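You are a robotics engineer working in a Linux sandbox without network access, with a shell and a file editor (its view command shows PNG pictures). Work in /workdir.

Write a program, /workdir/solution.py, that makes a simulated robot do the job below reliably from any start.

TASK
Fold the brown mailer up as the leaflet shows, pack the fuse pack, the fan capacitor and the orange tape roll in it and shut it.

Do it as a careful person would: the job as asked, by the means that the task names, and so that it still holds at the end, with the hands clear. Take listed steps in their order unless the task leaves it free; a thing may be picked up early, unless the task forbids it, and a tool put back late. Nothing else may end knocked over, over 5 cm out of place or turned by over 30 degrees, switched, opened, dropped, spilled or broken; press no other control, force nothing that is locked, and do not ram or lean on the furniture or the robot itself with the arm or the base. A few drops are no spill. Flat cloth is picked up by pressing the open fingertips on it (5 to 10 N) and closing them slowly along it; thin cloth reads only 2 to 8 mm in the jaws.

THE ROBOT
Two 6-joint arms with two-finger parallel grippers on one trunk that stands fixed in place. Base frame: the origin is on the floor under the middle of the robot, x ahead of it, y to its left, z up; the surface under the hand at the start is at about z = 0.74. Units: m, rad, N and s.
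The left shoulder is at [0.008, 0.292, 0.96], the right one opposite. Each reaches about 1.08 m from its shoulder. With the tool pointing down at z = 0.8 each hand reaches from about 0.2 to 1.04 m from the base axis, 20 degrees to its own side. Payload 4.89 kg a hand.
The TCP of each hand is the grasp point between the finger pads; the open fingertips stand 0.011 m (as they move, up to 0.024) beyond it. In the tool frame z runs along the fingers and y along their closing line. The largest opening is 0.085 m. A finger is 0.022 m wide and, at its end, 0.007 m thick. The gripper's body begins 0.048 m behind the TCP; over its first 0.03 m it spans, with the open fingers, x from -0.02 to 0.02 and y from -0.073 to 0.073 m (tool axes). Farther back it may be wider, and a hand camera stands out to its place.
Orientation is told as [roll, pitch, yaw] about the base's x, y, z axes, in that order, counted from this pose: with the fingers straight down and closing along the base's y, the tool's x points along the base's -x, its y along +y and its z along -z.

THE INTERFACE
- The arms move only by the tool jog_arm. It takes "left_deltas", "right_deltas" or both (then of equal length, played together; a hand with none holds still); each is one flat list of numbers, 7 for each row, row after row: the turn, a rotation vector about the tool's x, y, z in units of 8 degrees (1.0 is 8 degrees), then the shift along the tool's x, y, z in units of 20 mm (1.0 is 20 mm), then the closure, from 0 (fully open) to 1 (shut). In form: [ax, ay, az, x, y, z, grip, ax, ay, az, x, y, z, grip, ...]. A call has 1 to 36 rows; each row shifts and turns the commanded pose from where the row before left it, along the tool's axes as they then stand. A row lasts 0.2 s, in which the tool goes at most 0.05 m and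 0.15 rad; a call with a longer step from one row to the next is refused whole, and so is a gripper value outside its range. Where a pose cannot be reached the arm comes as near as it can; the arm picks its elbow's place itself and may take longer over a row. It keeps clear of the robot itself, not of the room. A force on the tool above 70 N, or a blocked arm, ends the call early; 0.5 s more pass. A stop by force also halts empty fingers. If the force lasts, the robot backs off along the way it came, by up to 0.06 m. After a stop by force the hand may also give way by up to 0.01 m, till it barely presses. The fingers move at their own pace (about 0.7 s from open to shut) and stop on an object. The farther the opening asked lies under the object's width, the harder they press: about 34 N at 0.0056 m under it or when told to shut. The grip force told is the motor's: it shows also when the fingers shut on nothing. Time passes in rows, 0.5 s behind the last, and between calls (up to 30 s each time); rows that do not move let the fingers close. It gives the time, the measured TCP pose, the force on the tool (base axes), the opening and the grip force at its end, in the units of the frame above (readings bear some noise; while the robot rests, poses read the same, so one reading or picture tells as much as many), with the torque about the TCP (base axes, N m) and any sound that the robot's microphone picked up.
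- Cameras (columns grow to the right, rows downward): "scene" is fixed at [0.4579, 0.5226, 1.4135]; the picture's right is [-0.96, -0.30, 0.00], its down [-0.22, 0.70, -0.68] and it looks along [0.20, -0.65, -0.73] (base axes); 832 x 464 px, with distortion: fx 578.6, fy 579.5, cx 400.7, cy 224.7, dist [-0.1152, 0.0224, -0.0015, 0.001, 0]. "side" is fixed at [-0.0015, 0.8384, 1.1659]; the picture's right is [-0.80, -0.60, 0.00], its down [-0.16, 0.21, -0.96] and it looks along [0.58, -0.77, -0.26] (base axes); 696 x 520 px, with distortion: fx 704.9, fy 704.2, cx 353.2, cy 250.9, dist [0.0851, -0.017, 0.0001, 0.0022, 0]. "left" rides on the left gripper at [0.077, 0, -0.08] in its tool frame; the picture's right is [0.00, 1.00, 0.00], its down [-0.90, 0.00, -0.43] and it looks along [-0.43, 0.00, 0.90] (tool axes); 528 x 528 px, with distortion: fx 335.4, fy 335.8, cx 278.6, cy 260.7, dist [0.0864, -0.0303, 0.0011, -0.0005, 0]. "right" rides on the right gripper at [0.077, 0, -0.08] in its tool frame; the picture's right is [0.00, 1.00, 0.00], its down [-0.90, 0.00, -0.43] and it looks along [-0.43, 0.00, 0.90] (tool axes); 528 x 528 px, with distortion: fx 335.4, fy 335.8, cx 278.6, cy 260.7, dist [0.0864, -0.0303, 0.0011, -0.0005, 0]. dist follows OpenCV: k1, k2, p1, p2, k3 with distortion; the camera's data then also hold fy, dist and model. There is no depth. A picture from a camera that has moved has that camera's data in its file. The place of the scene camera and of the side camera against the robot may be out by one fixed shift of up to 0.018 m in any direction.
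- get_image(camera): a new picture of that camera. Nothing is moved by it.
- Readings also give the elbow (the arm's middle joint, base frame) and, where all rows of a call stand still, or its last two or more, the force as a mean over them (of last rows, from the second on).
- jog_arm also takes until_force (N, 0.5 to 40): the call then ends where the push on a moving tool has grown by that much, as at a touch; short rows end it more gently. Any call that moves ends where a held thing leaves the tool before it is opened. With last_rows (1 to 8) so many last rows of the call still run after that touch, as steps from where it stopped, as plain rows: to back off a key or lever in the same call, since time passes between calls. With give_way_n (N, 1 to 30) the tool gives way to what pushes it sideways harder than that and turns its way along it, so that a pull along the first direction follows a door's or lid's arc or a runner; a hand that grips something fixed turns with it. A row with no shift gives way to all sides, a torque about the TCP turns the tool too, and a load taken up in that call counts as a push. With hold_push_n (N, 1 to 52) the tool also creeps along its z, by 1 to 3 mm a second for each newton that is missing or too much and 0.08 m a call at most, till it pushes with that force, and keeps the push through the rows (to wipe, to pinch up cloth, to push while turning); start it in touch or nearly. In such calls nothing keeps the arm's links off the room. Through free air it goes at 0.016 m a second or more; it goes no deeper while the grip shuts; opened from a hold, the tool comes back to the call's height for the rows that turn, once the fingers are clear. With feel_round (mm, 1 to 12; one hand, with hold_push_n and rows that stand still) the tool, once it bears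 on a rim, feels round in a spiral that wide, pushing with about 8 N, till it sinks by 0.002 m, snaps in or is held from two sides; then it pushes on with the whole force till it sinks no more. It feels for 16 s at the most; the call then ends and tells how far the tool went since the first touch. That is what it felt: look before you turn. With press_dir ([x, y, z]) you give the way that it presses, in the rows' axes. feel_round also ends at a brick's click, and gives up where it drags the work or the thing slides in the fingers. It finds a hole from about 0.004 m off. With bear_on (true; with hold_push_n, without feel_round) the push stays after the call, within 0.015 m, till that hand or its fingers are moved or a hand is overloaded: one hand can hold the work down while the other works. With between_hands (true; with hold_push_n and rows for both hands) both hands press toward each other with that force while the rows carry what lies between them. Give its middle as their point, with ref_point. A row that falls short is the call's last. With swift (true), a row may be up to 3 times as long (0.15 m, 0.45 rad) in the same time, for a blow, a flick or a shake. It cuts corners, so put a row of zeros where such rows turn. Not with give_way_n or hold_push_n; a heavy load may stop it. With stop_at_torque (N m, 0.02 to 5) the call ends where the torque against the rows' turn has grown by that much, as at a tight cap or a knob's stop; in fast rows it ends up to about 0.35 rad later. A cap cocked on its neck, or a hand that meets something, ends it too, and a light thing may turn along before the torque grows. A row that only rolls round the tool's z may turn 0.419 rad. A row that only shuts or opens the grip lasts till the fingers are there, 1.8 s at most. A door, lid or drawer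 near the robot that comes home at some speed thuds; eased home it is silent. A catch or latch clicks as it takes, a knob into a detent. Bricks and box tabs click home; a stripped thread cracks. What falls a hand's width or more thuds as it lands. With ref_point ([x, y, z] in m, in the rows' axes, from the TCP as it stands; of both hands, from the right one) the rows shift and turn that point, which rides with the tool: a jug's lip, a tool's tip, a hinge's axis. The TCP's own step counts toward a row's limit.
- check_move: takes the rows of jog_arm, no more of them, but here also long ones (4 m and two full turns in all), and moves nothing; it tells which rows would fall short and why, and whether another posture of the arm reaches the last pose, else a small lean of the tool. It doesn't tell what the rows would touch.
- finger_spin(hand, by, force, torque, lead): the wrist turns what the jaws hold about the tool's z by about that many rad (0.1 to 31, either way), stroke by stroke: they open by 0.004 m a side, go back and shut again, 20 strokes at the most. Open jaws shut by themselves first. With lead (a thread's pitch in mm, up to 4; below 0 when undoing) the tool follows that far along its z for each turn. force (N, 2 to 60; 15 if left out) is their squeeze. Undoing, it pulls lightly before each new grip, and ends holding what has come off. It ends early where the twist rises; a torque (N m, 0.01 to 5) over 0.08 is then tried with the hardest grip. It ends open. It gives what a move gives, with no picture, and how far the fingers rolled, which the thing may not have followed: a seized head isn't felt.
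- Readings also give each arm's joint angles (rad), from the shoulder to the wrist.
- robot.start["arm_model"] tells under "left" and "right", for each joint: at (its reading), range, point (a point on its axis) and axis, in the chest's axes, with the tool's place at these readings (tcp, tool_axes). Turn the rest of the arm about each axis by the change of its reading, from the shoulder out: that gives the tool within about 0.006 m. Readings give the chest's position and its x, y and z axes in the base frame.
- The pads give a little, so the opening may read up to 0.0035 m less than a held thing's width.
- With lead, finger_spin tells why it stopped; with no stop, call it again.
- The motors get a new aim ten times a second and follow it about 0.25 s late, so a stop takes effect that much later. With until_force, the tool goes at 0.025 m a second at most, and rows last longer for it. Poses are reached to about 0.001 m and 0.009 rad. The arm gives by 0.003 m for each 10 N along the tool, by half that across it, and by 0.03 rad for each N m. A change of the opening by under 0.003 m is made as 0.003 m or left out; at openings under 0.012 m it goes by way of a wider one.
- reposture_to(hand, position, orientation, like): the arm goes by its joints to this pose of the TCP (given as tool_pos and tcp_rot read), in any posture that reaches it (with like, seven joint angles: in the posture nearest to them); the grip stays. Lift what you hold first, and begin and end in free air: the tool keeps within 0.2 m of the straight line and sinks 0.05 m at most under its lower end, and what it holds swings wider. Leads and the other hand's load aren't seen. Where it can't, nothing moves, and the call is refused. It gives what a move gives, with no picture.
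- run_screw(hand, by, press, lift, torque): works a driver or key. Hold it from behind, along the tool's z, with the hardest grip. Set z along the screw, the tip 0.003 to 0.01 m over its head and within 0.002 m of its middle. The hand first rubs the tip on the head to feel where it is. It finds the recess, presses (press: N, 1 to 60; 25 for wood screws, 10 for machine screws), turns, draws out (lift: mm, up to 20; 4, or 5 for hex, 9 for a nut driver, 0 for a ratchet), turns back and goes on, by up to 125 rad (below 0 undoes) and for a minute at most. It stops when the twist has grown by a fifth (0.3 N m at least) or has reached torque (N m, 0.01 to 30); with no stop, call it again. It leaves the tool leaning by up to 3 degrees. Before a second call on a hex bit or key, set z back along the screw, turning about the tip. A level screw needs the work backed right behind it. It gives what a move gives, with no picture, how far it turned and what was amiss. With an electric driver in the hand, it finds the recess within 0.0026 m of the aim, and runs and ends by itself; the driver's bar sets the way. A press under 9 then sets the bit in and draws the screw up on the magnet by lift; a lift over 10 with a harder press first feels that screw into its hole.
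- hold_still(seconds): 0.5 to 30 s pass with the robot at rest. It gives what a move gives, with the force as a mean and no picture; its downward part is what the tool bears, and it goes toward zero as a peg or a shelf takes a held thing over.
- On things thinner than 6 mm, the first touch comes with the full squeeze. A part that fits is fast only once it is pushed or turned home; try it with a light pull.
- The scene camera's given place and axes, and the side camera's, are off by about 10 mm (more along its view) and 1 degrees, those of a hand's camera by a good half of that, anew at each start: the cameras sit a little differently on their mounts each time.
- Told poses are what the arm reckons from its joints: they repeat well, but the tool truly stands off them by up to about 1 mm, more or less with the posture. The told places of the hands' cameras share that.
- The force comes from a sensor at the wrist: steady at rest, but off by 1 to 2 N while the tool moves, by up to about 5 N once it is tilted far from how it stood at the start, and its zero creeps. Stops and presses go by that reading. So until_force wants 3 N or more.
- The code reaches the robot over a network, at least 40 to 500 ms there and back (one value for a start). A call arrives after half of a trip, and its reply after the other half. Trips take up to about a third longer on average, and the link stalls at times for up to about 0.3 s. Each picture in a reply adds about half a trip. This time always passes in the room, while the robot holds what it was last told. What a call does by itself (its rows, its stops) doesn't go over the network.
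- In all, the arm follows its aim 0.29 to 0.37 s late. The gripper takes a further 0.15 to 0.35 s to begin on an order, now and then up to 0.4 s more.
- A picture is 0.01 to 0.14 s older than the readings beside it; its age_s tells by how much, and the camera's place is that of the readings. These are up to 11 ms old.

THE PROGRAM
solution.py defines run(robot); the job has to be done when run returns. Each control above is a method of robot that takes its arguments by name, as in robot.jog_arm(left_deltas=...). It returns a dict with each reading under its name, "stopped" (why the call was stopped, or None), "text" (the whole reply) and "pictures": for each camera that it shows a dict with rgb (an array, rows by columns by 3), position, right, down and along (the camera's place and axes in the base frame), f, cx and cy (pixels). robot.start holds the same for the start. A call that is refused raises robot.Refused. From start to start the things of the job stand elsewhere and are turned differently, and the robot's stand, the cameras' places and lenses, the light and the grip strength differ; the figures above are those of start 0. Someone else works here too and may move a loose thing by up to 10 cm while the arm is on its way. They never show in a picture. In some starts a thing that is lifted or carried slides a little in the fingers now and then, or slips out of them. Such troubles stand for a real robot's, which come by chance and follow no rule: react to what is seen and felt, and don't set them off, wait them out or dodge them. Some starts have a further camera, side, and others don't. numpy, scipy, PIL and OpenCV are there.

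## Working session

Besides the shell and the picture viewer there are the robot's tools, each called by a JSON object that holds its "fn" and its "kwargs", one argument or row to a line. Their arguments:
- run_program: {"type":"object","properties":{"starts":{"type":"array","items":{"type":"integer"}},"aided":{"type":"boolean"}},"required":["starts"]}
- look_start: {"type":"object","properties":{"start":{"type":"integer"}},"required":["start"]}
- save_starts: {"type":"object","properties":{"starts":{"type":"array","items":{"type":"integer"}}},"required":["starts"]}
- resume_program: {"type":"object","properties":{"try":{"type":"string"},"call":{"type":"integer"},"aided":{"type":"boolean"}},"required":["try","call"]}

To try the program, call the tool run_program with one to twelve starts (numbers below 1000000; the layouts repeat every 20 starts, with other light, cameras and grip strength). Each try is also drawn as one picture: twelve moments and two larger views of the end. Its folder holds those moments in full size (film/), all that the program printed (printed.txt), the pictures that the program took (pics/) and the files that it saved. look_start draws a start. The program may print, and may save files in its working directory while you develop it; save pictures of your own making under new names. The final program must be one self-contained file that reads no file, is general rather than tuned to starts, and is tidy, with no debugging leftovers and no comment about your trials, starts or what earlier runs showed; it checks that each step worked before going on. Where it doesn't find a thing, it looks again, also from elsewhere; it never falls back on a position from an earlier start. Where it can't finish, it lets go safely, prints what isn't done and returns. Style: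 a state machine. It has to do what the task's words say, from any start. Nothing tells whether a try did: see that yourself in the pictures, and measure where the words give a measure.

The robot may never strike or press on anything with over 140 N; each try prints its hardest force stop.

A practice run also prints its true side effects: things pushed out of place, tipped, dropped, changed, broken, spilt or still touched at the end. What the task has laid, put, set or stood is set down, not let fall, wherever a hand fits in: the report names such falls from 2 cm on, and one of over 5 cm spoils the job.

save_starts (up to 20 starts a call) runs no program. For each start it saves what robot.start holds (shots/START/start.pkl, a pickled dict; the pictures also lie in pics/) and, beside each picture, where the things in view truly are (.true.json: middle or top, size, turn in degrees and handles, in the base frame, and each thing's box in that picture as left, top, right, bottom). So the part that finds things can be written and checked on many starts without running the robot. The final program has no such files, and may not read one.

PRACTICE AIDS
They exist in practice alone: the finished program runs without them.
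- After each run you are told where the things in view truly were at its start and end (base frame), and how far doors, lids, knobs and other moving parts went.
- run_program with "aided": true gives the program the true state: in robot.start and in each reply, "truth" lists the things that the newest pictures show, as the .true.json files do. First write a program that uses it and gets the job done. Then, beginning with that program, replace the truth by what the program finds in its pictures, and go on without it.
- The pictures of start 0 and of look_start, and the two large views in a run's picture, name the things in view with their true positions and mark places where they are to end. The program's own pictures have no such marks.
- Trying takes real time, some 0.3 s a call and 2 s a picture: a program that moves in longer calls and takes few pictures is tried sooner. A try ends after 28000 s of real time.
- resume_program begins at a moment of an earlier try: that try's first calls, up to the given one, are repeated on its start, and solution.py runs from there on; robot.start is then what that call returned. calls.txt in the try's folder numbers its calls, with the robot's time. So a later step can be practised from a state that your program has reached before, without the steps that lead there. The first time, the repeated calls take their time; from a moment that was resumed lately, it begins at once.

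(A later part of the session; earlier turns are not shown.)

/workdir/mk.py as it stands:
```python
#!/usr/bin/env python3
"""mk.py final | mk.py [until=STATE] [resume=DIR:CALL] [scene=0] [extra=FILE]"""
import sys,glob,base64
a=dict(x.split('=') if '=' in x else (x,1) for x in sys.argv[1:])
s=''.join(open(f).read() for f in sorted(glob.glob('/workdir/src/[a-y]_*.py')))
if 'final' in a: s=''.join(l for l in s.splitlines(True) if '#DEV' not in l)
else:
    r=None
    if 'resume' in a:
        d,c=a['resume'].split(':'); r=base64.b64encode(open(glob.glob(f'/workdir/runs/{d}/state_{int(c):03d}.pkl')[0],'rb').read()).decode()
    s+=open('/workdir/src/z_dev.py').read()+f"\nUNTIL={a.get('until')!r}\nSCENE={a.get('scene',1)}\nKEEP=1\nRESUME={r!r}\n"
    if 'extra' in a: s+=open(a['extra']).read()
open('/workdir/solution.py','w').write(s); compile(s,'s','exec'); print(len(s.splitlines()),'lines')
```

```bash
cd /workdir; grep -E '^==|let_go|raise_walls:' runs/054_start63/log.txt | cut -c1-150 | head -32; ./mk.py final; python3 -m pyflakes solution.py; awk 'length>120' solution.py; grep -nE 'DEV|log\(|open\(|pickle|truth|start [0-9]' solution.py; python3 - <<'E'
import re,ast
s=open('/workdir/solution.py').read(); t=ast.parse(s)
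names=[n.name for n in ast.walk(t) if isinstance(n,(ast.FunctionDef,ast.ClassDef))]+[x.id for n in t.body if isinstance(n,ast.Assign) for tg in n.targets for x in ast.walk(tg) if isinstance(x,ast.Name)]
names+=[n.attr for n in ast.walk(t) if isinstance(n,ast.Attribute) and isinstance(n.ctx,ast.Store)]
print([n for n in set(names) if len(re.findall(r'\b'+n+r'\b',s))<2])
for f in ast.walk(t):
    if isinstance(f,ast.FunctionDef):
        st={n.id for n in ast.walk(f) if isinstance(n,ast.Name) and isinstance(n.ctx,ast.Store)}|{a.arg for a in f.args.args}
        ld={n.id for n in ast.walk(f) if isinstance(n,ast.Name) and isinstance(n.ctx,ast.Load)}
        if st-ld-{'_','self'}: print(f.name,st-ld)
E
```

```text
== slide after call 55 box [511 8 -92] edge [352 0 -2]  |[10 -9 1] y-0 t0 {'fuse': '[702 346 -2]', 'oran': '[429 -346 -2]', 'fan ': '[689 -331 -2]'}  
== raise_walls after call 56 box [439 -17 -92] edge [352 0 -2]  |[-17 63 1] y-0 t0 {'fuse': '[702 346 -2]', 'oran': '[429 -346 -2]', 'fan ': '[689 -33
57 raise_walls:1038 l[-30 -137 56]e[0 0 0]w40.4/0 r[45 105 13]e[0 0 -1]w0.0/24 F[0 -1 0][0 2 1]  |[-17 63 1] y-0 t0 
58 raise_walls:1039 l[-30 -127 0]e[0 0 1]w40.4/0 r[46 104 9]e[1 -1 4]w0.0/20 F[1 -1 1][0 -1 12]  |[-17 63 2] y-0 t0 
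59 raise_walls:1040 r[46 105 9]e[1 0 8]w0.0/20 F[1 -1 0][0 -3 21]  |[-17 63 2] y-0 t0 
60 raise_walls:1040 r[46 105 9]e[1 1 9]w0.0/20 F[1 -1 1][2 -3 24]  |[-17 63 2] y-0 t0 
61 raise_walls:1041 l[-30 -32 126]e[0 0 0]w40.4/0 F[1 -2 0][2 -3 24]  |[-17 63 2] y-0 t0 
62 raise_walls:1043 l[-30 70 151]e[0 0 0]w10.4/0 F[1 0 2][2 -3 24]  |[-17 63 2] y-0 t0 
63 raise_walls:1045 l[-30 67 151]e[0 0 0]w0.0/22 F[1 1 2][2 -3 24]  |[-17 63 2] y-0 t0 
64 let_go:791 l[513 40 213]e[0 0 -1]w20.0/0 F[0 -1 2][-2 -2 24]  |[-17 63 2] y-0 t0 
65 let_go:793 l[484 40 260]e[1 0 0]w20.0/0 F[1 -1 2][-2 -2 24]  |[-17 63 2] y-0 t0 
66 let_go:795 l[480 380 281]e[0 0 1]w85.2/0 F[0 0 1][-2 -2 24]  |[-17 63 2] y-0 t0 
67 let_go:791 r[576 -98 62]e[0 0 1]w20.0/0 F[0 0 0][2 1 -1]  |[-17 64 2] y-0 t0 
68 let_go:793 r[546 -97 260]e[0 1 0]w20.0/0 F[0 0 0][2 0 0]  |[-17 64 2] y-0 t0 
69 let_go:795 r[481 -380 280]e[1 0 0]w85.2/0 F[0 0 0][0 1 0]  |[-17 64 2] y-0 t0 
== survey after call 69 box [439 -17 -92] edge [352 0 -2]  |[-17 64 2] y-0 t0 {'fuse': '[702 346 -2]', 'oran': '[429 -346 -2]', 'fan ': '[689 -331 -2]
== slide after call 75 box [512 9 -92] edge [352 0 -2]  |[11 -8 2] y-0 t0 {'oran': '[429 -346 -2]', 'fuse': '[701 346 -2]', 'fan ': '[690 -332 -2]'}  
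== survey after call 78 box [512 9 -92] edge [352 0 -2]  |[38 -73 2] y1 t0 {'oran': '[429 -346 -2]', 'fuse': '[701 346 -2]', 'fan ': '[690 -332 -2]'} 
== measure after call 84 box [440 -17 -94] edge [352 0 -2]  |[10 -2 2] y3 t0 {'oran': '[429 -347 88]', 'fuse': '[702 346 -2]', 'fan ': '[689 -332 -2]'
== raise_walls after call 95 box [438 -27 -91] edge [348 0 0]  |[0 0 2] y0 t0 {'oran': '[429 -347 88]', 'fuse': '[702 346 -2]', 'fan ': '[689 -332 -2]
96 raise_walls:1038 l[-31 -137 55]e[-1 0 -1]w39.6/0 r[44 105 14]e[-1 0 0]w0.0/24 F[0 -1 0][0 2 0]  |[0 0 2] y0 t0 
97 raise_walls:1039 l[-30 -127 1]e[0 0 1]w39.6/0 r[45 104 9]e[0 -1 4]w0.0/20 F[1 -2 0][0 -1 14]  |[0 0 2] y0 t0 
98 raise_walls:1040 r[45 104 9]e[0 0 7]w0.0/20 F[1 -1 0][0 -3 23]  |[0 0 2] y0 t0 
99 raise_walls:1040 r[45 104 9]e[0 0 8]w0.0/20 F[1 -1 0][-2 -1 22]  |[0 0 2] y0 t0 
100 raise_walls:1041 l[-30 -34 126]e[0 -1 0]w40.0/1 F[1 -3 -1][-2 -1 22] F6 B45 |[0 16 41] y0 t46 
101 raise_walls:1043 l[-30 69 150]e[0 -1 0]w10.4/0 F[1 -1 3][-2 -1 22] F4 B93 |[0 57 55] y0 t93 
102 raise_walls:1045 l[-29 67 150]e[1 0 -1]w3.2/26 F[2 -1 2][-2 -1 22] B94 |[0 58 55] y0 t95 
103 raise_walls:1051 r[266 104 159]e[1 0 0]w0.0/24 F[1 0 3][0 2 0] B93 |[0 60 56] y-1 t93 
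104 raise_walls:1055 l[-29 67 151]e[1 0 0]w2.8/24 F[1 0 3][0 2 0] B93 |[0 60 56] y-1 t93 
105 raise_walls:1056 l[-30 169 101]e[0 1 3]w3.2/25 F[3 2 13][0 1 0] F2 B138 lo-2 |[-1 97 39] y-1 t138 
107 raise_walls:1058 l[-30 -52 72]e[0 0 0]w3.2/25 F[1 0 4][0 1 -1] F72 B63 |[0 2 16] y0 t15 
== crease_front_wall after call 107 box [438 -27 -91] edge [348 0 0] F72 B63 |[0 2 16] y0 t15 {'oran': '[429 -347 88]', 'fuse': '[702 346 -2]', 'fan '
1403 lines
117:    """A picture from a hand's camera. `redness` is log(red / green), `warmth` log(red / blue); the table has 0."""
123:        self.tints = np.log(rgb[..., :1] / rgb[..., 1:])
235:            misfit = abs(np.log(size / (thing.along, thing.across))).sum()
[]
python3.13: No module named pyflakes
```

{"fn": "run_program", "kwargs": {
  "starts": [102,103,106,109,113,114,116,117,119,100,108,110],
  "aided": false
}}

```text
start 102: the program ran to its end; ended at 953 s after 407 calls; force stops 0; side effects: none; picture: runs/055_start102/film.png
truly, at the start (base frame, m): brown mailer middle [0.622, -0.076, 0.741], turned -67.0 degrees; fuse pack middle [0.741, 0.404, 0.749], turned -167.0 degrees; brown mailer inside top [0.626, -0.075, 0.743], turned -67.0 degrees; fan capacitor middle [0.609, -0.319, 0.749], turned 147.0 degrees; orange tape roll middle [0.833, -0.351, 0.749], turned -52.0 degrees; brown mailer left inner wall middle [0.541, 0.116, 0.741], turned to 0.0 degrees (shut 90.0, open 0.0); brown mailer left lid wing middle [0.745, 0.094, 0.741], turned to 0.0 degrees (shut 90.0, open 0.0); brown mailer left back ear middle [0.66, 0.063, 0.741], turned to 0.0 degrees (shut 90.0, open 0.0); brown mailer left wall top middle [0.556, 0.08, 0.741], turned to 0.0 degrees (shut 90.0, open 0.0);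 brown mailer right front ear middle [0.585, -0.216, 0.741], turned to -0.0 degrees (shut 90.0, open 0.0); brown mailer right inner wall middle [0.704, -0.269, 0.741], turned to 0.0 degrees (shut 90.0, open 0.0); brown mailer right wall top middle [0.689, -0.233, 0.741], turned to 0.0 degrees (shut 90.0, open 0.0); brown mailer left outer wall middle [0.572, 0.043, 0.741], turned to -0.0 degrees (shut 90.0, open 0.0); brown mailer right outer wall middle [0.673, -0.196, 0.741], turned to -0.0 degrees (shut 90.0, open 0.0); brown mailer front wall middle [0.539, -0.112, 0.741], turned to 0.0 degrees (shut 90.0, open 0.0); brown mailer right back ear middle [0.749, -0.147, 0.741], turned to 0.0 degrees (shut 90.0, open 0.0)
truly, at the end (base frame, m): brown mailer middle [0.56, 0.0, 0.741], turned -90.0 degrees; fuse pack middle [0.586, 0.007, 0.752], turned -90.0 degrees; brown mailer inside top [0.564, 0.0, 0.743], turned -90.0 degrees; fan capacitor middle [0.535, 0.019, 0.752], turned 90.0 degrees; orange tape roll middle [0.542, -0.046, 0.752], turned -46.0 degrees; brown mailer right wall top middle [0.561, -0.091, 0.814], turned to 90.4 degrees (shut 90.0, open 0.0); brown mailer left wall top middle [0.56, 0.09, 0.814], turned to 92.6 degrees (shut 90.0, open 0.0); brown mailer right lid wing middle [0.562, -0.082, 0.786], turned to 90.2 degrees (shut 90.0, open 0.0); brown mailer left lid wing middle [0.562, 0.082, 0.786], turned to 89.5 degrees (shut 90.0, open 0.0); brown mailer right outer wall middle [0.561, -0.094, 0.778], turned to 89.6 degrees (shut 90.0, open 0.0); brown mailer left outer wall middle [0.56, 0.093, 0.778], turned to 89.6 degrees (shut 90.0, open 0.0); brown mailer right inner wall middle [0.561, -0.087, 0.779], turned to 89.0 degrees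 (shut 90.0, open 0.0); brown mailer left inner wall middle [0.56, 0.086, 0.778], turned to 86.8 degrees (shut 90.0, open 0.0); brown mailer right front ear middle [0.53, -0.091, 0.777], turned to 89.6 degrees (shut 90.0, open 0.0); brown mailer left front ear middle [0.53, 0.089, 0.777], turned to 89.5 degrees (shut 90.0, open 0.0); brown mailer right back ear middle [0.59, -0.09, 0.776], turned to 89.5 degrees (shut 90.0, open 0.0)
truly, parts that move: brown mailer left inner wall turns from 90 (shut) to 0 (open) degrees: 0 at the start, 0 to 107.1 on the way, 86.8 at the end; brown mailer left lid wing turns from 90 (shut) to 0 (open) degrees: 0 at the start, 0 to 157.3 on the way, 89.5 at the end; brown mailer left back ear turns from 90 (shut) to 0 (open) degrees: 0 at the start, -65.9 to 169.7 on the way, 89.5 at the end; brown mailer left wall top turns from 90 (shut) to 0 (open) degrees: 0 at the start, 0 to 99.1 on the way, 92.6 at the end; brown mailer right front ear turns from 90 (shut) to 0 (open) degrees: -0 at the start, -0 to 169.1 on the way, 89.6 at the end; brown mailer right inner wall turns from 90 (shut) to 0 (open) degrees: 0 at the start, 0 to 109 on the way, 89 at the end; brown mailer right wall top turns from 90 (shut) to 0 (open) degrees: 0 at the start, 0 to 98.2 on the way, 90.4 at the end; brown mailer left outer wall turns from 90 (shut) to 0 (open) degrees: -0 at the start, -2.3 to 90.5 on the way, 89.6 at the end
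The mailer is folded, packed and shut.

start 103: the program ran to its end; ended at 742 s after 348 calls; force stops 0; side effects: none; picture: runs/055_start103/film.png
truly, at the start (base frame, m): brown mailer middle [0.502, -0.002, 0.741], turned -92.0 degrees; fuse pack middle [0.675, 0.303, 0.749], turned -14.0 degrees; brown mailer inside top [0.506, -0.003, 0.743], turned -92.0 degrees; fan capacitor middle [0.686, -0.216, 0.749], turned 53.0 degrees; orange tape roll middle [0.462, -0.308, 0.749], turned -75.0 degrees; brown mailer right inner wall middle [0.496, -0.211, 0.741], turned to 0.0 degrees (shut 90.0, open 0.0); brown mailer right wall top middle [0.497, -0.172, 0.741], turned to 0.0 degrees (shut 90.0, open 0.0); brown mailer right outer wall middle [0.498, -0.132, 0.741], turned to -0.0 degrees (shut 90.0, open 0.0); brown mailer right back ear middle [0.588, -0.119, 0.741], turned to 0.0 degrees (shut 90.0, open 0.0); brown mailer right front ear middle [0.41, -0.114, 0.741], turned to -0.0 degrees (shut 90.0, open 0.0); brown mailer right lid wing middle [0.678, -0.117, 0.741], turned to 0.0 degrees (shut 90.0, open 0.0); brown mailer left lid wing middle [0.684, 0.102, 0.741], turned to 0.0 degrees (shut 90.0, open 0.0); brown mailer back wall middle [0.593, -0.005, 0.741], turned to -0.0 degrees (shut 90.0, open 0.0); brown mailer left inner wall middle [0.508, 0.207, 0.741], turned to 0.0 degrees (shut 90.0, open 0.0); brown mailer left back ear middle [0.594, 0.109, 0.741], turned to 0.0 degrees (shut 90.0, open 0.0); brown mailer front wall middle [0.412, 0.0, 0.741], turned to -0.0 degrees (shut 90.0, open 0.0)
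truly, at the end (base frame, m): brown mailer middle [0.559, -0.001, 0.741], turned -90.0 degrees; fuse pack middle [0.585, 0.005, 0.752], turned -89.0 degrees; brown mailer inside top [0.563, -0.001, 0.743], turned -90.0 degrees; fan capacitor middle [0.534, 0.016, 0.752], turned 90.0 degrees; orange tape roll middle [0.54, -0.049, 0.752], turned -76.0 degrees; brown mailer right wall top middle [0.559, -0.091, 0.814], turned to 90.9 degrees (shut 90.0, open 0.0); brown mailer left wall top middle [0.559, 0.089, 0.814], turned to 92.4 degrees (shut 90.0, open 0.0); brown mailer right lid wing middle [0.561, -0.082, 0.785], turned to 91.0 degrees (shut 90.0, open 0.0); brown mailer left lid wing middle [0.561, 0.081, 0.785], turned to 90.5 degrees (shut 90.0, open 0.0); brown mailer right outer wall middle [0.559, -0.094, 0.778], turned to 89.6 degrees (shut 90.0, open 0.0); brown mailer left outer wall middle [0.559, 0.093, 0.778], turned to 89.6 degrees (shut 90.0, open 0.0); brown mailer right inner wall middle [0.559, -0.087, 0.778], turned to 88.5 degrees (shut 90.0, open 0.0); brown mailer left inner wall middle [0.559, 0.085, 0.778], turned to 87.0 degrees (shut 90.0, open 0.0); brown mailer right front ear middle [0.529, -0.091, 0.777], turned to 89.6 degrees (shut 90.0, open 0.0); brown mailer left front ear middle [0.529, 0.089, 0.777], turned to 89.5 degrees (shut 90.0, open 0.0); brown mailer right back ear middle [0.589, -0.091, 0.776], turned to 89.5 degrees (shut 90.0, open 0.0)
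truly, parts that move: brown mailer right inner wall turns from 90 (shut) to 0 (open) degrees: 0 at the start, 0 to 109.3 on the way, 88.5 at the end; brown mailer right wall top turns from 90 (shut) to 0 (open) degrees: 0 at the start, 0 to 94.2 on the way, 90.9 at the end; brown mailer right outer wall turns from 90 (shut) to 0 (open) degrees: -0 at the start, -0 to 90.5 on the way, 89.6 at the end; brown mailer right back ear turns from 90 (shut) to 0 (open) degrees: 0 at the start, -50.8 to 157 on the way, 89.5 at the end; brown mailer right front ear turns from 90 (shut) to 0 (open) degrees: -0 at the start, -0 to 169.6 on the way, 89.6 at the end; brown mailer right lid wing turns from 90 (shut) to 0 (open) degrees: 0 at the start, 0 to 160.9 on the way, 91 at the end; brown mailer left lid wing turns from 90 (shut) to 0 (open) degrees: 0 at the start, 0 to 160.2 on the way, 90.5 at the end; brown mailer back wall turns from 90 (shut) to 0 (open) degrees: -0 at the start, -0 to 154.8 on the way, 91 at the end
The mailer is folded, packed and shut.

start 106: the program ran to its end; ended at 764 s after 365 calls; force stops 0; side effects: none; picture: runs/055_start106/film.png
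truly, at the start (base frame, m): brown mailer middle [0.635, -0.009, 0.741], turned -72.0 degrees; fuse pack middle [0.781, 0.279, 0.749], turned -42.0 degrees; brown mailer inside top [0.638, -0.008, 0.743], turned -72.0 degrees; fan capacitor middle [0.832, -0.19, 0.749], turned -21.0 degrees; orange tape roll middle [0.762, -0.342, 0.749], turned 136.0 degrees; brown mailer left inner wall middle [0.568, 0.189, 0.741], turned to 0.0 degrees (shut 90.0, open 0.0); brown mailer left wall top middle [0.581, 0.152, 0.741], turned to 0.0 degrees (shut 90.0, open 0.0); brown mailer left outer wall middle [0.593, 0.114, 0.741], turned to -0.0 degrees (shut 90.0, open 0.0); brown mailer left back ear middle [0.683, 0.127, 0.741], turned to 0.0 degrees (shut 90.0, open 0.0); brown mailer left lid wing middle [0.77, 0.151, 0.741], turned to 0.0 degrees (shut 90.0, open 0.0); brown mailer left front ear middle [0.514, 0.071, 0.741], turned to -0.0 degrees (shut 90.0, open 0.0); brown mailer right front ear middle [0.586, -0.146, 0.741], turned to -0.0 degrees (shut 90.0, open 0.0); brown mailer right inner wall middle [0.701, -0.208, 0.741], turned to 0.0 degrees (shut 90.0, open 0.0); brown mailer right wall top middle [0.688, -0.17, 0.741], turned to 0.0 degrees (shut 90.0, open 0.0); brown mailer back wall middle [0.721, 0.019, 0.741], turned to -0.0 degrees (shut 90.0, open 0.0); brown mailer right outer wall middle [0.676, -0.133, 0.741], turned to -0.0 degrees (shut 90.0, open 0.0)
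truly, at the end (base frame, m): brown mailer middle [0.584, 0.001, 0.741], turned -90.0 degrees; fuse pack middle [0.61, 0.009, 0.752], turned -90.0 degrees; brown mailer inside top [0.588, 0.001, 0.743], turned -90.0 degrees; fan capacitor middle [0.566, 0.02, 0.752], turned -91.0 degrees; orange tape roll middle [0.565, -0.042, 0.752], turned 134.0 degrees; brown mailer right wall top middle [0.584, -0.089, 0.814], turned to 91.6 degrees (shut 90.0, open 0.0); brown mailer left wall top middle [0.584, 0.091, 0.814], turned to 92.8 degrees (shut 90.0, open 0.0); brown mailer right lid wing middle [0.585, -0.081, 0.786], turned to 89.6 degrees (shut 90.0, open 0.0); brown mailer left lid wing middle [0.586, 0.083, 0.786], turned to 89.4 degrees (shut 90.0, open 0.0); brown mailer right outer wall middle [0.584, -0.093, 0.778], turned to 89.6 degrees (shut 90.0, open 0.0); brown mailer right inner wall middle [0.584, -0.085, 0.778], turned to 87.9 degrees (shut 90.0, open 0.0); brown mailer left outer wall middle [0.584, 0.095, 0.778], turned to 89.6 degrees (shut 90.0, open 0.0); brown mailer right front ear middle [0.553, -0.089, 0.777], turned to 89.5 degrees (shut 90.0, open 0.0); brown mailer left inner wall middle [0.584, 0.087, 0.778], turned to 86.6 degrees (shut 90.0, open 0.0); brown mailer right back ear middle [0.613, -0.089, 0.776], turned to 89.5 degrees (shut 90.0, open 0.0); brown mailer left front ear middle [0.554, 0.091, 0.777], turned to 89.5 degrees (shut 90.0, open 0.0)
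truly, parts that move: brown mailer left inner wall turns from 90 (shut) to 0 (open) degrees: 0 at the start, 0 to 108.1 on the way, 86.6 at the end; brown mailer left wall top turns from 90 (shut) to 0 (open) degrees: 0 at the start, 0 to 99.1 on the way, 92.8 at the end; brown mailer left outer wall turns from 90 (shut) to 0 (open) degrees: -0 at the start, -2.6 to 90.5 on the way, 89.6 at the end; brown mailer left back ear turns from 90 (shut) to 0 (open) degrees: 0 at the start, -56.9 to 167.3 on the way, 89.5 at the end; brown mailer left lid wing turns from 90 (shut) to 0 (open) degrees: 0 at the start, 0 to 158.6 on the way, 89.4 at the end; brown mailer left front ear turns from 90 (shut) to 0 (open) degrees: -0 at the start, -0 to 168.4 on the way, 89.5 at the end; brown mailer right front ear turns from 90 (shut) to 0 (open) degrees: -0 at the start, -0 to 167.9 on the way, 89.5 at the end; brown mailer right inner wall turns from 90 (shut) to 0 (open) degrees: 0 at the start, 0 to 107.8 on the way, 87.9 at the end
The mailer is folded, packed and shut.

start 109: the program ran to its end; ended at 687 s after 311 calls; force stops 0; side effects: none; picture: runs/055_start109/film.png
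truly, at the start (base frame, m): brown mailer middle [0.584, 0.033, 0.741], turned -26.0 degrees; fuse pack middle [0.667, 0.463, 0.749], turned 42.0 degrees; brown mailer inside top [0.585, 0.037, 0.743], turned -26.0 degrees; fan capacitor middle [0.827, -0.185, 0.749], turned -125.0 degrees; orange tape roll middle [0.588, -0.248, 0.749], turned 116.0 degrees; brown mailer left lid wing middle [0.566, 0.242, 0.741], turned to 0.0 degrees (shut 90.0, open 0.0); brown mailer tuck flap middle [0.702, 0.27, 0.741], turned to -0.0 degrees (shut 90.0, open 0.0); brown mailer lid middle [0.664, 0.194, 0.741], turned to -0.0 degrees (shut 90.0, open 0.0); brown mailer left back ear middle [0.521, 0.164, 0.741], turned to 0.0 degrees (shut 90.0, open 0.0); brown mailer right front ear middle [0.646, -0.097, 0.741], turned to -0.0 degrees (shut 90.0, open 0.0); brown mailer back wall middle [0.624, 0.114, 0.741], turned to -0.0 degrees (shut 90.0, open 0.0); brown mailer front wall middle [0.543, -0.048, 0.741], turned to -0.0 degrees (shut 90.0, open 0.0); brown mailer right wall top middle [0.736, -0.043, 0.741], turned to 0.0 degrees (shut 90.0, open 0.0); brown mailer right outer wall middle [0.7, -0.025, 0.741], turned to -0.0 degrees (shut 90.0, open 0.0); brown mailer right inner wall middle [0.771, -0.06, 0.741], turned to 0.0 degrees (shut 90.0, open 0.0); brown mailer right lid wing middle [0.761, 0.145, 0.741], turned to 0.0 degrees (shut 90.0, open 0.0)
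truly, at the end (base frame, m): brown mailer middle [0.559, 0.001, 0.741], turned -90.0 degrees; fuse pack middle [0.584, 0.009, 0.752], turned 90.0 degrees; brown mailer inside top [0.563, 0.001, 0.743], turned -90.0 degrees; fan capacitor middle [0.54, 0.02, 0.752], turned -90.0 degrees; orange tape roll middle [0.538, -0.046, 0.752], turned 110.0 degrees; brown mailer right wall top middle [0.559, -0.089, 0.814], turned to 91.6 degrees (shut 90.0, open 0.0); brown mailer left wall top middle [0.559, 0.091, 0.814], turned to 92.6 degrees (shut 90.0, open 0.0); brown mailer left lid wing middle [0.56, 0.083, 0.786], turned to 89.2 degrees (shut 90.0, open 0.0); brown mailer right lid wing middle [0.561, -0.082, 0.786], turned to 89.2 degrees (shut 90.0, open 0.0); brown mailer left outer wall middle [0.559, 0.094, 0.778], turned to 89.6 degrees (shut 90.0, open 0.0); brown mailer right outer wall middle [0.559, -0.093, 0.778], turned to 89.6 degrees (shut 90.0, open 0.0); brown mailer right inner wall middle [0.559, -0.086, 0.778], turned to 87.8 degrees (shut 90.0, open 0.0); brown mailer left inner wall middle [0.559, 0.087, 0.778], turned to 86.8 degrees (shut 90.0, open 0.0); brown mailer left front ear middle [0.528, 0.091, 0.777], turned to 89.6 degrees (shut 90.0, open 0.0); brown mailer right front ear middle [0.529, -0.089, 0.777], turned to 89.5 degrees (shut 90.0, open 0.0); brown mailer right back ear middle [0.588, -0.089, 0.776], turned to 89.5 degrees (shut 90.0, open 0.0)
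truly, parts that move: brown mailer left lid wing turns from 90 (shut) to 0 (open) degrees: 0 at the start, 0 to 157.4 on the way, 89.2 at the end; brown mailer tuck flap turns from 90 (shut) to 0 (open) degrees: -0 at the start, -0.9 to 118.5 on the way, 89.1 at the end; brown mailer lid turns from 90 (shut) to 0 (open) degrees: -0 at the start, -36.4 to 90.6 on the way, 90.6 at the end; brown mailer left back ear turns from 90 (shut) to 0 (open) degrees: 0 at the start, -63.6 to 169.1 on the way, 89.7 at the end; brown mailer right front ear turns from 90 (shut) to 0 (open) degrees: -0 at the start, -0 to 170.2 on the way, 89.5 at the end; brown mailer back wall turns from 90 (shut) to 0 (open) degrees: -0 at the start, -0 to 158.5 on the way, 91 at the end; brown mailer front wall turns from 90 (shut) to 0 (open) degrees: -0 at the start, -0 to 119.6 on the way, 89.3 at the end; brown mailer right wall top turns from 90 (shut) to 0 (open) degrees: 0 at the start, 0 to 98.4 on the way, 91.6 at the end
The mailer is folded, packed and shut.

start 113: the program ran to its end; ended at 956 s after 409 calls; force stops 0; side effects: none; picture: runs/055_start113/film.png
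truly, at the start (base frame, m): brown mailer middle [0.73, -0.014, 0.741], turned -81.0 degrees; fuse pack middle [0.577, 0.23, 0.749], turned -163.0 degrees; brown mailer inside top [0.734, -0.014, 0.743], turned -81.0 degrees; fan capacitor middle [0.765, -0.354, 0.749], turned 119.0 degrees; orange tape roll middle [0.586, -0.181, 0.749], turned 90.0 degrees; brown mailer left inner wall middle [0.696, 0.192, 0.741], turned to 0.0 degrees (shut 90.0, open 0.0); brown mailer left wall top middle [0.703, 0.153, 0.741], turned to 0.0 degrees (shut 90.0, open 0.0); brown mailer left front ear middle [0.624, 0.084, 0.741], turned to -0.0 degrees (shut 90.0, open 0.0); brown mailer right inner wall middle [0.764, -0.221, 0.741], turned to 0.0 degrees (shut 90.0, open 0.0); brown mailer left outer wall middle [0.709, 0.114, 0.741], turned to -0.0 degrees (shut 90.0, open 0.0); brown mailer right wall top middle [0.758, -0.182, 0.741], turned to 0.0 degrees (shut 90.0, open 0.0); brown mailer right front ear middle [0.661, -0.141, 0.741], turned to -0.0 degrees (shut 90.0, open 0.0); brown mailer right outer wall middle [0.752, -0.143, 0.741], turned to -0.0 degrees (shut 90.0, open 0.0); brown mailer left back ear middle [0.8, 0.113, 0.741], turned to 0.0 degrees (shut 90.0, open 0.0); brown mailer front wall middle [0.641, -0.029, 0.741], turned to 0.0 degrees (shut 90.0, open 0.0); brown mailer right back ear middle [0.837, -0.112, 0.741], turned to 0.0 degrees (shut 90.0, open 0.0)
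truly, at the end (base frame, m): brown mailer middle [0.588, 0.0, 0.741], turned -89.0 degrees; fuse pack middle [0.616, 0.007, 0.752], turned -90.0 degrees; brown mailer inside top [0.592, 0.0, 0.743], turned -89.0 degrees; fan capacitor middle [0.564, 0.019, 0.752], turned 91.0 degrees; orange tape roll middle [0.57, -0.048, 0.752], turned 91.0 degrees; brown mailer right wall top middle [0.589, -0.09, 0.814], turned to 91.8 degrees (shut 90.0, open 0.0); brown mailer left wall top middle [0.587, 0.09, 0.814], turned to 93.2 degrees (shut 90.0, open 0.0); brown mailer right lid wing middle [0.591, -0.082, 0.785], turned to 89.2 degrees (shut 90.0, open 0.0); brown mailer left lid wing middle [0.589, 0.083, 0.785], turned to 89.2 degrees (shut 90.0, open 0.0); brown mailer right outer wall middle [0.589, -0.093, 0.778], turned to 89.6 degrees (shut 90.0, open 0.0); brown mailer left outer wall middle [0.587, 0.094, 0.778], turned to 89.6 degrees (shut 90.0, open 0.0); brown mailer right inner wall middle [0.589, -0.086, 0.778], turned to 87.6 degrees (shut 90.0, open 0.0); brown mailer left inner wall middle [0.587, 0.087, 0.778], turned to 86.2 degrees (shut 90.0, open 0.0); brown mailer right front ear middle [0.558, -0.09, 0.777], turned to 89.5 degrees (shut 90.0, open 0.0); brown mailer left front ear middle [0.557, 0.09, 0.777], turned to 89.5 degrees (shut 90.0, open 0.0); brown mailer right back ear middle [0.618, -0.09, 0.776], turned to 89.5 degrees (shut 90.0, open 0.0)
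truly, parts that move: brown mailer left inner wall turns from 90 (shut) to 0 (open) degrees: 0 at the start, 0 to 109.9 on the way, 86.2 at the end; brown mailer left wall top turns from 90 (shut) to 0 (open) degrees: 0 at the start, 0 to 99 on the way, 93.2 at the end; brown mailer left front ear turns from 90 (shut) to 0 (open) degrees: -0 at the start, -0 to 170.1 on the way, 89.5 at the end; brown mailer right inner wall turns from 90 (shut) to 0 (open) degrees: 0 at the start, 0 to 110.1 on the way, 87.6 at the end; brown mailer left outer wall turns from 90 (shut) to 0 (open) degrees: -0 at the start, -2.4 to 90.5 on the way, 89.6 at the end; brown mailer right wall top turns from 90 (shut) to 0 (open) degrees: 0 at the start, 0 to 98.8 on the way, 91.8 at the end; brown mailer right front ear turns from 90 (shut) to 0 (open) degrees: -0 at the start, -0 to 171.7 on the way, 89.5 at the end; brown mailer right outer wall turns from 90 (shut) to 0 (open) degrees: -0 at the start, -0 to 90.5 on the way, 89.6 at the end
The mailer is folded, packed and shut.

start 114: the program ran to its end; ended at 770 s after 347 calls; force stops 0; side effects: none; picture: runs/055_start114/film.png
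truly, at the start (base frame, m): brown mailer middle [0.622, -0.07, 0.741], turned -76.0 degrees; fuse pack middle [0.621, 0.268, 0.749], turned -77.0 degrees; brown mailer inside top [0.626, -0.069, 0.743], turned -76.0 degrees; fan capacitor middle [0.509, -0.28, 0.749], turned -173.0 degrees; orange tape roll middle [0.465, -0.181, 0.749], turned 147.0 degrees; brown mailer right inner wall middle [0.672, -0.273, 0.741], turned to 0.0 degrees (shut 90.0, open 0.0); brown mailer right wall top middle [0.662, -0.235, 0.741], turned to 0.0 degrees (shut 90.0, open 0.0); brown mailer right outer wall middle [0.653, -0.197, 0.741], turned to -0.0 degrees (shut 90.0, open 0.0); brown mailer right front ear middle [0.562, -0.202, 0.741], turned to -0.0 degrees (shut 90.0, open 0.0); brown mailer left lid wing middle [0.77, 0.078, 0.741], turned to 0.0 degrees (shut 90.0, open 0.0); brown mailer left inner wall middle [0.573, 0.133, 0.741], turned to 0.0 degrees (shut 90.0, open 0.0); brown mailer left back ear middle [0.682, 0.062, 0.741], turned to 0.0 degrees (shut 90.0, open 0.0); brown mailer left wall top middle [0.582, 0.095, 0.741], turned to 0.0 degrees (shut 90.0, open 0.0); brown mailer right back ear middle [0.736, -0.16, 0.741], turned to 0.0 degrees (shut 90.0, open 0.0); brown mailer left outer wall middle [0.591, 0.056, 0.741], turned to -0.0 degrees (shut 90.0, open 0.0); brown mailer front wall middle [0.534, -0.092, 0.741], turned to -0.0 degrees (shut 90.0, open 0.0)
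truly, at the end (base frame, m): brown mailer middle [0.559, 0.002, 0.741], turned -89.0 degrees; fuse pack middle [0.587, 0.009, 0.752], turned -90.0 degrees; brown mailer inside top [0.563, 0.002, 0.743], turned -89.0 degrees; fan capacitor middle [0.54, 0.021, 0.752], turned -89.0 degrees; orange tape roll middle [0.537, -0.045, 0.752], turned 145.0 degrees; brown mailer right wall top middle [0.56, -0.088, 0.814], turned to 91.5 degrees (shut 90.0, open 0.0); brown mailer left wall top middle [0.558, 0.092, 0.814], turned to 92.7 degrees (shut 90.0, open 0.0); brown mailer right lid wing middle [0.562, -0.08, 0.785], turned to 91.4 degrees (shut 90.0, open 0.0); brown mailer left lid wing middle [0.56, 0.083, 0.785], turned to 91.4 degrees (shut 90.0, open 0.0); brown mailer right outer wall middle [0.56, -0.092, 0.778], turned to 89.6 degrees (shut 90.0, open 0.0); brown mailer left outer wall middle [0.558, 0.095, 0.778], turned to 89.6 degrees (shut 90.0, open 0.0); brown mailer right inner wall middle [0.56, -0.085, 0.778], turned to 87.9 degrees (shut 90.0, open 0.0); brown mailer left inner wall middle [0.558, 0.088, 0.778], turned to 86.7 degrees (shut 90.0, open 0.0); brown mailer right front ear middle [0.53, -0.089, 0.777], turned to 89.8 degrees (shut 90.0, open 0.0); brown mailer left front ear middle [0.527, 0.091, 0.777], turned to 89.5 degrees (shut 90.0, open 0.0); brown mailer right back ear middle [0.589, -0.088, 0.776], turned to 89.5 degrees (shut 90.0, open 0.0)
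truly, parts that move: brown mailer right inner wall turns from 90 (shut) to 0 (open) degrees: 0 at the start, 0 to 110 on the way, 87.9 at the end; brown mailer right wall top turns from 90 (shut) to 0 (open) degrees: 0 at the start, 0 to 94.7 on the way, 91.5 at the end; brown mailer right outer wall turns from 90 (shut) to 0 (open) degrees: -0 at the start, -0 to 90.5 on the way, 89.6 at the end; brown mailer right front ear turns from 90 (shut) to 0 (open) degrees: -0 at the start, -0 to 172 on the way, 89.8 at the end; brown mailer left lid wing turns from 90 (shut) to 0 (open) degrees: 0 at the start, 0 to 161.4 on the way, 91.4 at the end; brown mailer left inner wall turns from 90 (shut) to 0 (open) degrees: 0 at the start, 0 to 110.3 on the way, 86.7 at the end; brown mailer left back ear turns from 90 (shut) to 0 (open) degrees: 0 at the start, -52 to 169.7 on the way, 89.5 at the end; brown mailer left wall top turns from 90 (shut) to 0 (open) degrees: 0 at the start, 0 to 99.2 on the way, 92.7 at the end
The mailer is folded, packed and shut.

start 116: the program ran to its end; ended at 739 s after 321 calls; force stops 0; side effects: none; picture: runs/055_start116/film.png
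truly, at the start (base frame, m): brown mailer middle [0.709, 0.093, 0.741], turned -180.0 degrees; fuse pack middle [0.683, 0.311, 0.749], turned -17.0 degrees; brown mailer inside top [0.709, 0.089, 0.743], turned -180.0 degrees; fan capacitor middle [0.896, -0.429, 0.749], turned -145.0 degrees; orange tape roll middle [0.64, -0.308, 0.749], turned -117.0 degrees; brown mailer right front ear middle [0.595, 0.181, 0.741], turned to -0.0 degrees (shut 90.0, open 0.0); brown mailer right wall top middle [0.539, 0.092, 0.741], turned to 0.0 degrees (shut 90.0, open 0.0); brown mailer right inner wall middle [0.5, 0.091, 0.741], turned to 0.0 degrees (shut 90.0, open 0.0); brown mailer right outer wall middle [0.579, 0.092, 0.741], turned to -0.0 degrees (shut 90.0, open 0.0); brown mailer front wall middle [0.709, 0.183, 0.741], turned to -0.0 degrees (shut 90.0, open 0.0); brown mailer right back ear middle [0.596, 0.003, 0.741], turned to 0.0 degrees (shut 90.0, open 0.0); brown mailer right lid wing middle [0.601, -0.087, 0.741], turned to 0.0 degrees (shut 90.0, open 0.0); brown mailer tuck flap middle [0.711, -0.172, 0.741], turned to -0.0 degrees (shut 90.0, open 0.0); brown mailer back wall middle [0.71, 0.002, 0.741], turned to -0.0 degrees (shut 90.0, open 0.0); brown mailer lid middle [0.71, -0.087, 0.741], turned to -0.0 degrees (shut 90.0, open 0.0); brown mailer left front ear middle [0.823, 0.182, 0.741], turned to -0.0 degrees (shut 90.0, open 0.0)
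truly, at the end (base frame, m): brown mailer middle [0.587, 0.0, 0.741], turned -90.0 degrees; fuse pack middle [0.613, 0.006, 0.752], turned -89.0 degrees; brown mailer inside top [0.591, 0.0, 0.743], turned -90.0 degrees; fan capacitor middle [0.569, 0.018, 0.752], turned -90.0 degrees; orange tape roll middle [0.57, -0.049, 0.752], turned -112.0 degrees; brown mailer left wall top middle [0.587, 0.09, 0.814], turned to 92.4 degrees (shut 90.0, open 0.0); brown mailer right wall top middle [0.588, -0.091, 0.814], turned to 91.4 degrees (shut 90.0, open 0.0); brown mailer left lid wing middle [0.589, 0.082, 0.785], turned to 89.2 degrees (shut 90.0, open 0.0); brown mailer right lid wing middle [0.59, -0.083, 0.785], turned to 89.2 degrees (shut 90.0, open 0.0); brown mailer left outer wall middle [0.587, 0.093, 0.778], turned to 89.6 degrees (shut 90.0, open 0.0); brown mailer right outer wall middle [0.588, -0.094, 0.778], turned to 89.6 degrees (shut 90.0, open 0.0); brown mailer left inner wall middle [0.587, 0.086, 0.778], turned to 87.1 degrees (shut 90.0, open 0.0); brown mailer right inner wall middle [0.588, -0.087, 0.778], turned to 88.1 degrees (shut 90.0, open 0.0); brown mailer left front ear middle [0.557, 0.09, 0.777], turned to 89.5 degrees (shut 90.0, open 0.0); brown mailer right front ear middle [0.558, -0.091, 0.777], turned to 89.5 degrees (shut 90.0, open 0.0); brown mailer left back ear middle [0.616, 0.09, 0.776], turned to 89.6 degrees (shut 90.0, open 0.0)
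truly, parts that move: brown mailer right front ear turns from 90 (shut) to 0 (open) degrees: -0 at the start, -0 to 169.2 on the way, 89.5 at the end; brown mailer right wall top turns from 90 (shut) to 0 (open) degrees: 0 at the start, 0 to 98.9 on the way, 91.4 at the end; brown mailer right inner wall turns from 90 (shut) to 0 (open) degrees: 0 at the start, 0 to 109.6 on the way, 88.1 at the end; brown mailer right outer wall turns from 90 (shut) to 0 (open) degrees: -0 at the start, -0 to 90.4 on the way, 89.6 at the end; brown mailer front wall turns from 90 (shut) to 0 (open) degrees: -0 at the start, -0 to 120 on the way, 89.3 at the end; brown mailer right back ear turns from 90 (shut) to 0 (open) degrees: 0 at the start, -69.6 to 161 on the way, 89.5 at the end; brown mailer right lid wing turns from 90 (shut) to 0 (open) degrees: 0 at the start, 0 to 155.2 on the way, 89.2 at the end; brown mailer tuck flap turns from 90 (shut) to 0 (open) degrees: -0 at the start, -0.9 to 114.1 on the way, 88.2 at the end
The mailer is folded, packed and shut.

start 117: the program ran to its end; ended at 776 s after 314 calls; force stops 0; side effects: none; picture: runs/055_start117/film.png
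truly, at the start (base frame, m): brown mailer middle [0.615, -0.096, 0.741], turned -104.0 degrees; fuse pack middle [0.693, 0.281, 0.749], turned 144.0 degrees; brown mailer inside top [0.619, -0.097, 0.743], turned -104.0 degrees; fan capacitor middle [0.779, -0.33, 0.749], turned -90.0 degrees; orange tape roll middle [0.846, -0.447, 0.749], turned -113.0 degrees; brown mailer left front ear middle [0.555, 0.036, 0.741], turned to -0.0 degrees (shut 90.0, open 0.0); brown mailer left wall top middle [0.655, 0.069, 0.741], turned to 0.0 degrees (shut 90.0, open 0.0); brown mailer left outer wall middle [0.645, 0.031, 0.741], turned to -0.0 degrees (shut 90.0, open 0.0); brown mailer left inner wall middle [0.664, 0.107, 0.741], turned to 0.0 degrees (shut 90.0, open 0.0); brown mailer front wall middle [0.527, -0.075, 0.741], turned to -0.0 degrees (shut 90.0, open 0.0); brown mailer right inner wall middle [0.565, -0.299, 0.741], turned to 0.0 degrees (shut 90.0, open 0.0); brown mailer left back ear middle [0.728, -0.006, 0.741], turned to 0.0 degrees (shut 90.0, open 0.0); brown mailer right wall top middle [0.575, -0.261, 0.741], turned to 0.0 degrees (shut 90.0, open 0.0); brown mailer right outer wall middle [0.584, -0.222, 0.741], turned to -0.0 degrees (shut 90.0, open 0.0); brown mailer back wall middle [0.703, -0.117, 0.741], turned to -0.0 degrees (shut 90.0, open 0.0); brown mailer right front ear middle [0.501, -0.186, 0.741], turned to -0.0 degrees (shut 90.0, open 0.0)
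truly, at the end (base frame, m): brown mailer middle [0.588, 0.0, 0.741], turned -90.0 degrees; fuse pack middle [0.617, 0.008, 0.752], turned 91.0 degrees; brown mailer inside top [0.592, 0.0, 0.743], turned -90.0 degrees; fan capacitor middle [0.568, 0.019, 0.752], turned -89.0 degrees; orange tape roll middle [0.57, -0.046, 0.752], turned -105.0 degrees; brown mailer right wall top middle [0.589, -0.09, 0.814], turned to 91.6 degrees (shut 90.0, open 0.0); brown mailer left wall top middle [0.587, 0.09, 0.814], turned to 92.9 degrees (shut 90.0, open 0.0); brown mailer right lid wing middle [0.591, -0.082, 0.785], turned to 89.6 degrees (shut 90.0, open 0.0); brown mailer left lid wing middle [0.589, 0.082, 0.785], turned to 89.2 degrees (shut 90.0, open 0.0); brown mailer right outer wall middle [0.589, -0.094, 0.778], turned to 89.6 degrees (shut 90.0, open 0.0); brown mailer left outer wall middle [0.587, 0.094, 0.778], turned to 89.6 degrees (shut 90.0, open 0.0); brown mailer right inner wall middle [0.589, -0.086, 0.778], turned to 87.8 degrees (shut 90.0, open 0.0); brown mailer right front ear middle [0.558, -0.09, 0.777], turned to 89.6 degrees (shut 90.0, open 0.0); brown mailer left inner wall middle [0.587, 0.086, 0.778], turned to 86.5 degrees (shut 90.0, open 0.0); brown mailer left front ear middle [0.557, 0.09, 0.777], turned to 89.6 degrees (shut 90.0, open 0.0); brown mailer right back ear middle [0.618, -0.09, 0.776], turned to 89.5 degrees (shut 90.0, open 0.0)
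truly, parts that move: brown mailer left front ear turns from 90 (shut) to 0 (open) degrees: -0 at the start, -0 to 170.7 on the way, 89.6 at the end; brown mailer left wall top turns from 90 (shut) to 0 (open) degrees: 0 at the start, 0 to 99.1 on the way, 92.9 at the end; brown mailer left outer wall turns from 90 (shut) to 0 (open) degrees: -0 at the start, -2.4 to 90.5 on the way, 89.6 at the end; brown mailer left inner wall turns from 90 (shut) to 0 (open) degrees: 0 at the start, 0 to 105.7 on the way, 86.5 at the end; brown mailer front wall turns from 90 (shut) to 0 (open) degrees: -0 at the start, -0 to 120.1 on the way, 89.3 at the end; brown mailer right inner wall turns from 90 (shut) to 0 (open) degrees: 0 at the start, 0 to 110 on the way, 87.8 at the end; brown mailer left back ear turns from 90 (shut) to 0 (open) degrees: 0 at the start, -70.6 to 168.9 on the way, 89.7 at the end; brown mailer right wall top turns from 90 (shut) to 0 (open) degrees: 0 at the start, 0 to 99 on the way, 91.6 at the end
The mailer is folded, packed and shut.

start 119: the program ran to its end; ended at 664 s after 315 calls; force stops 0; side effects: none; picture: runs/055_start119/film.png
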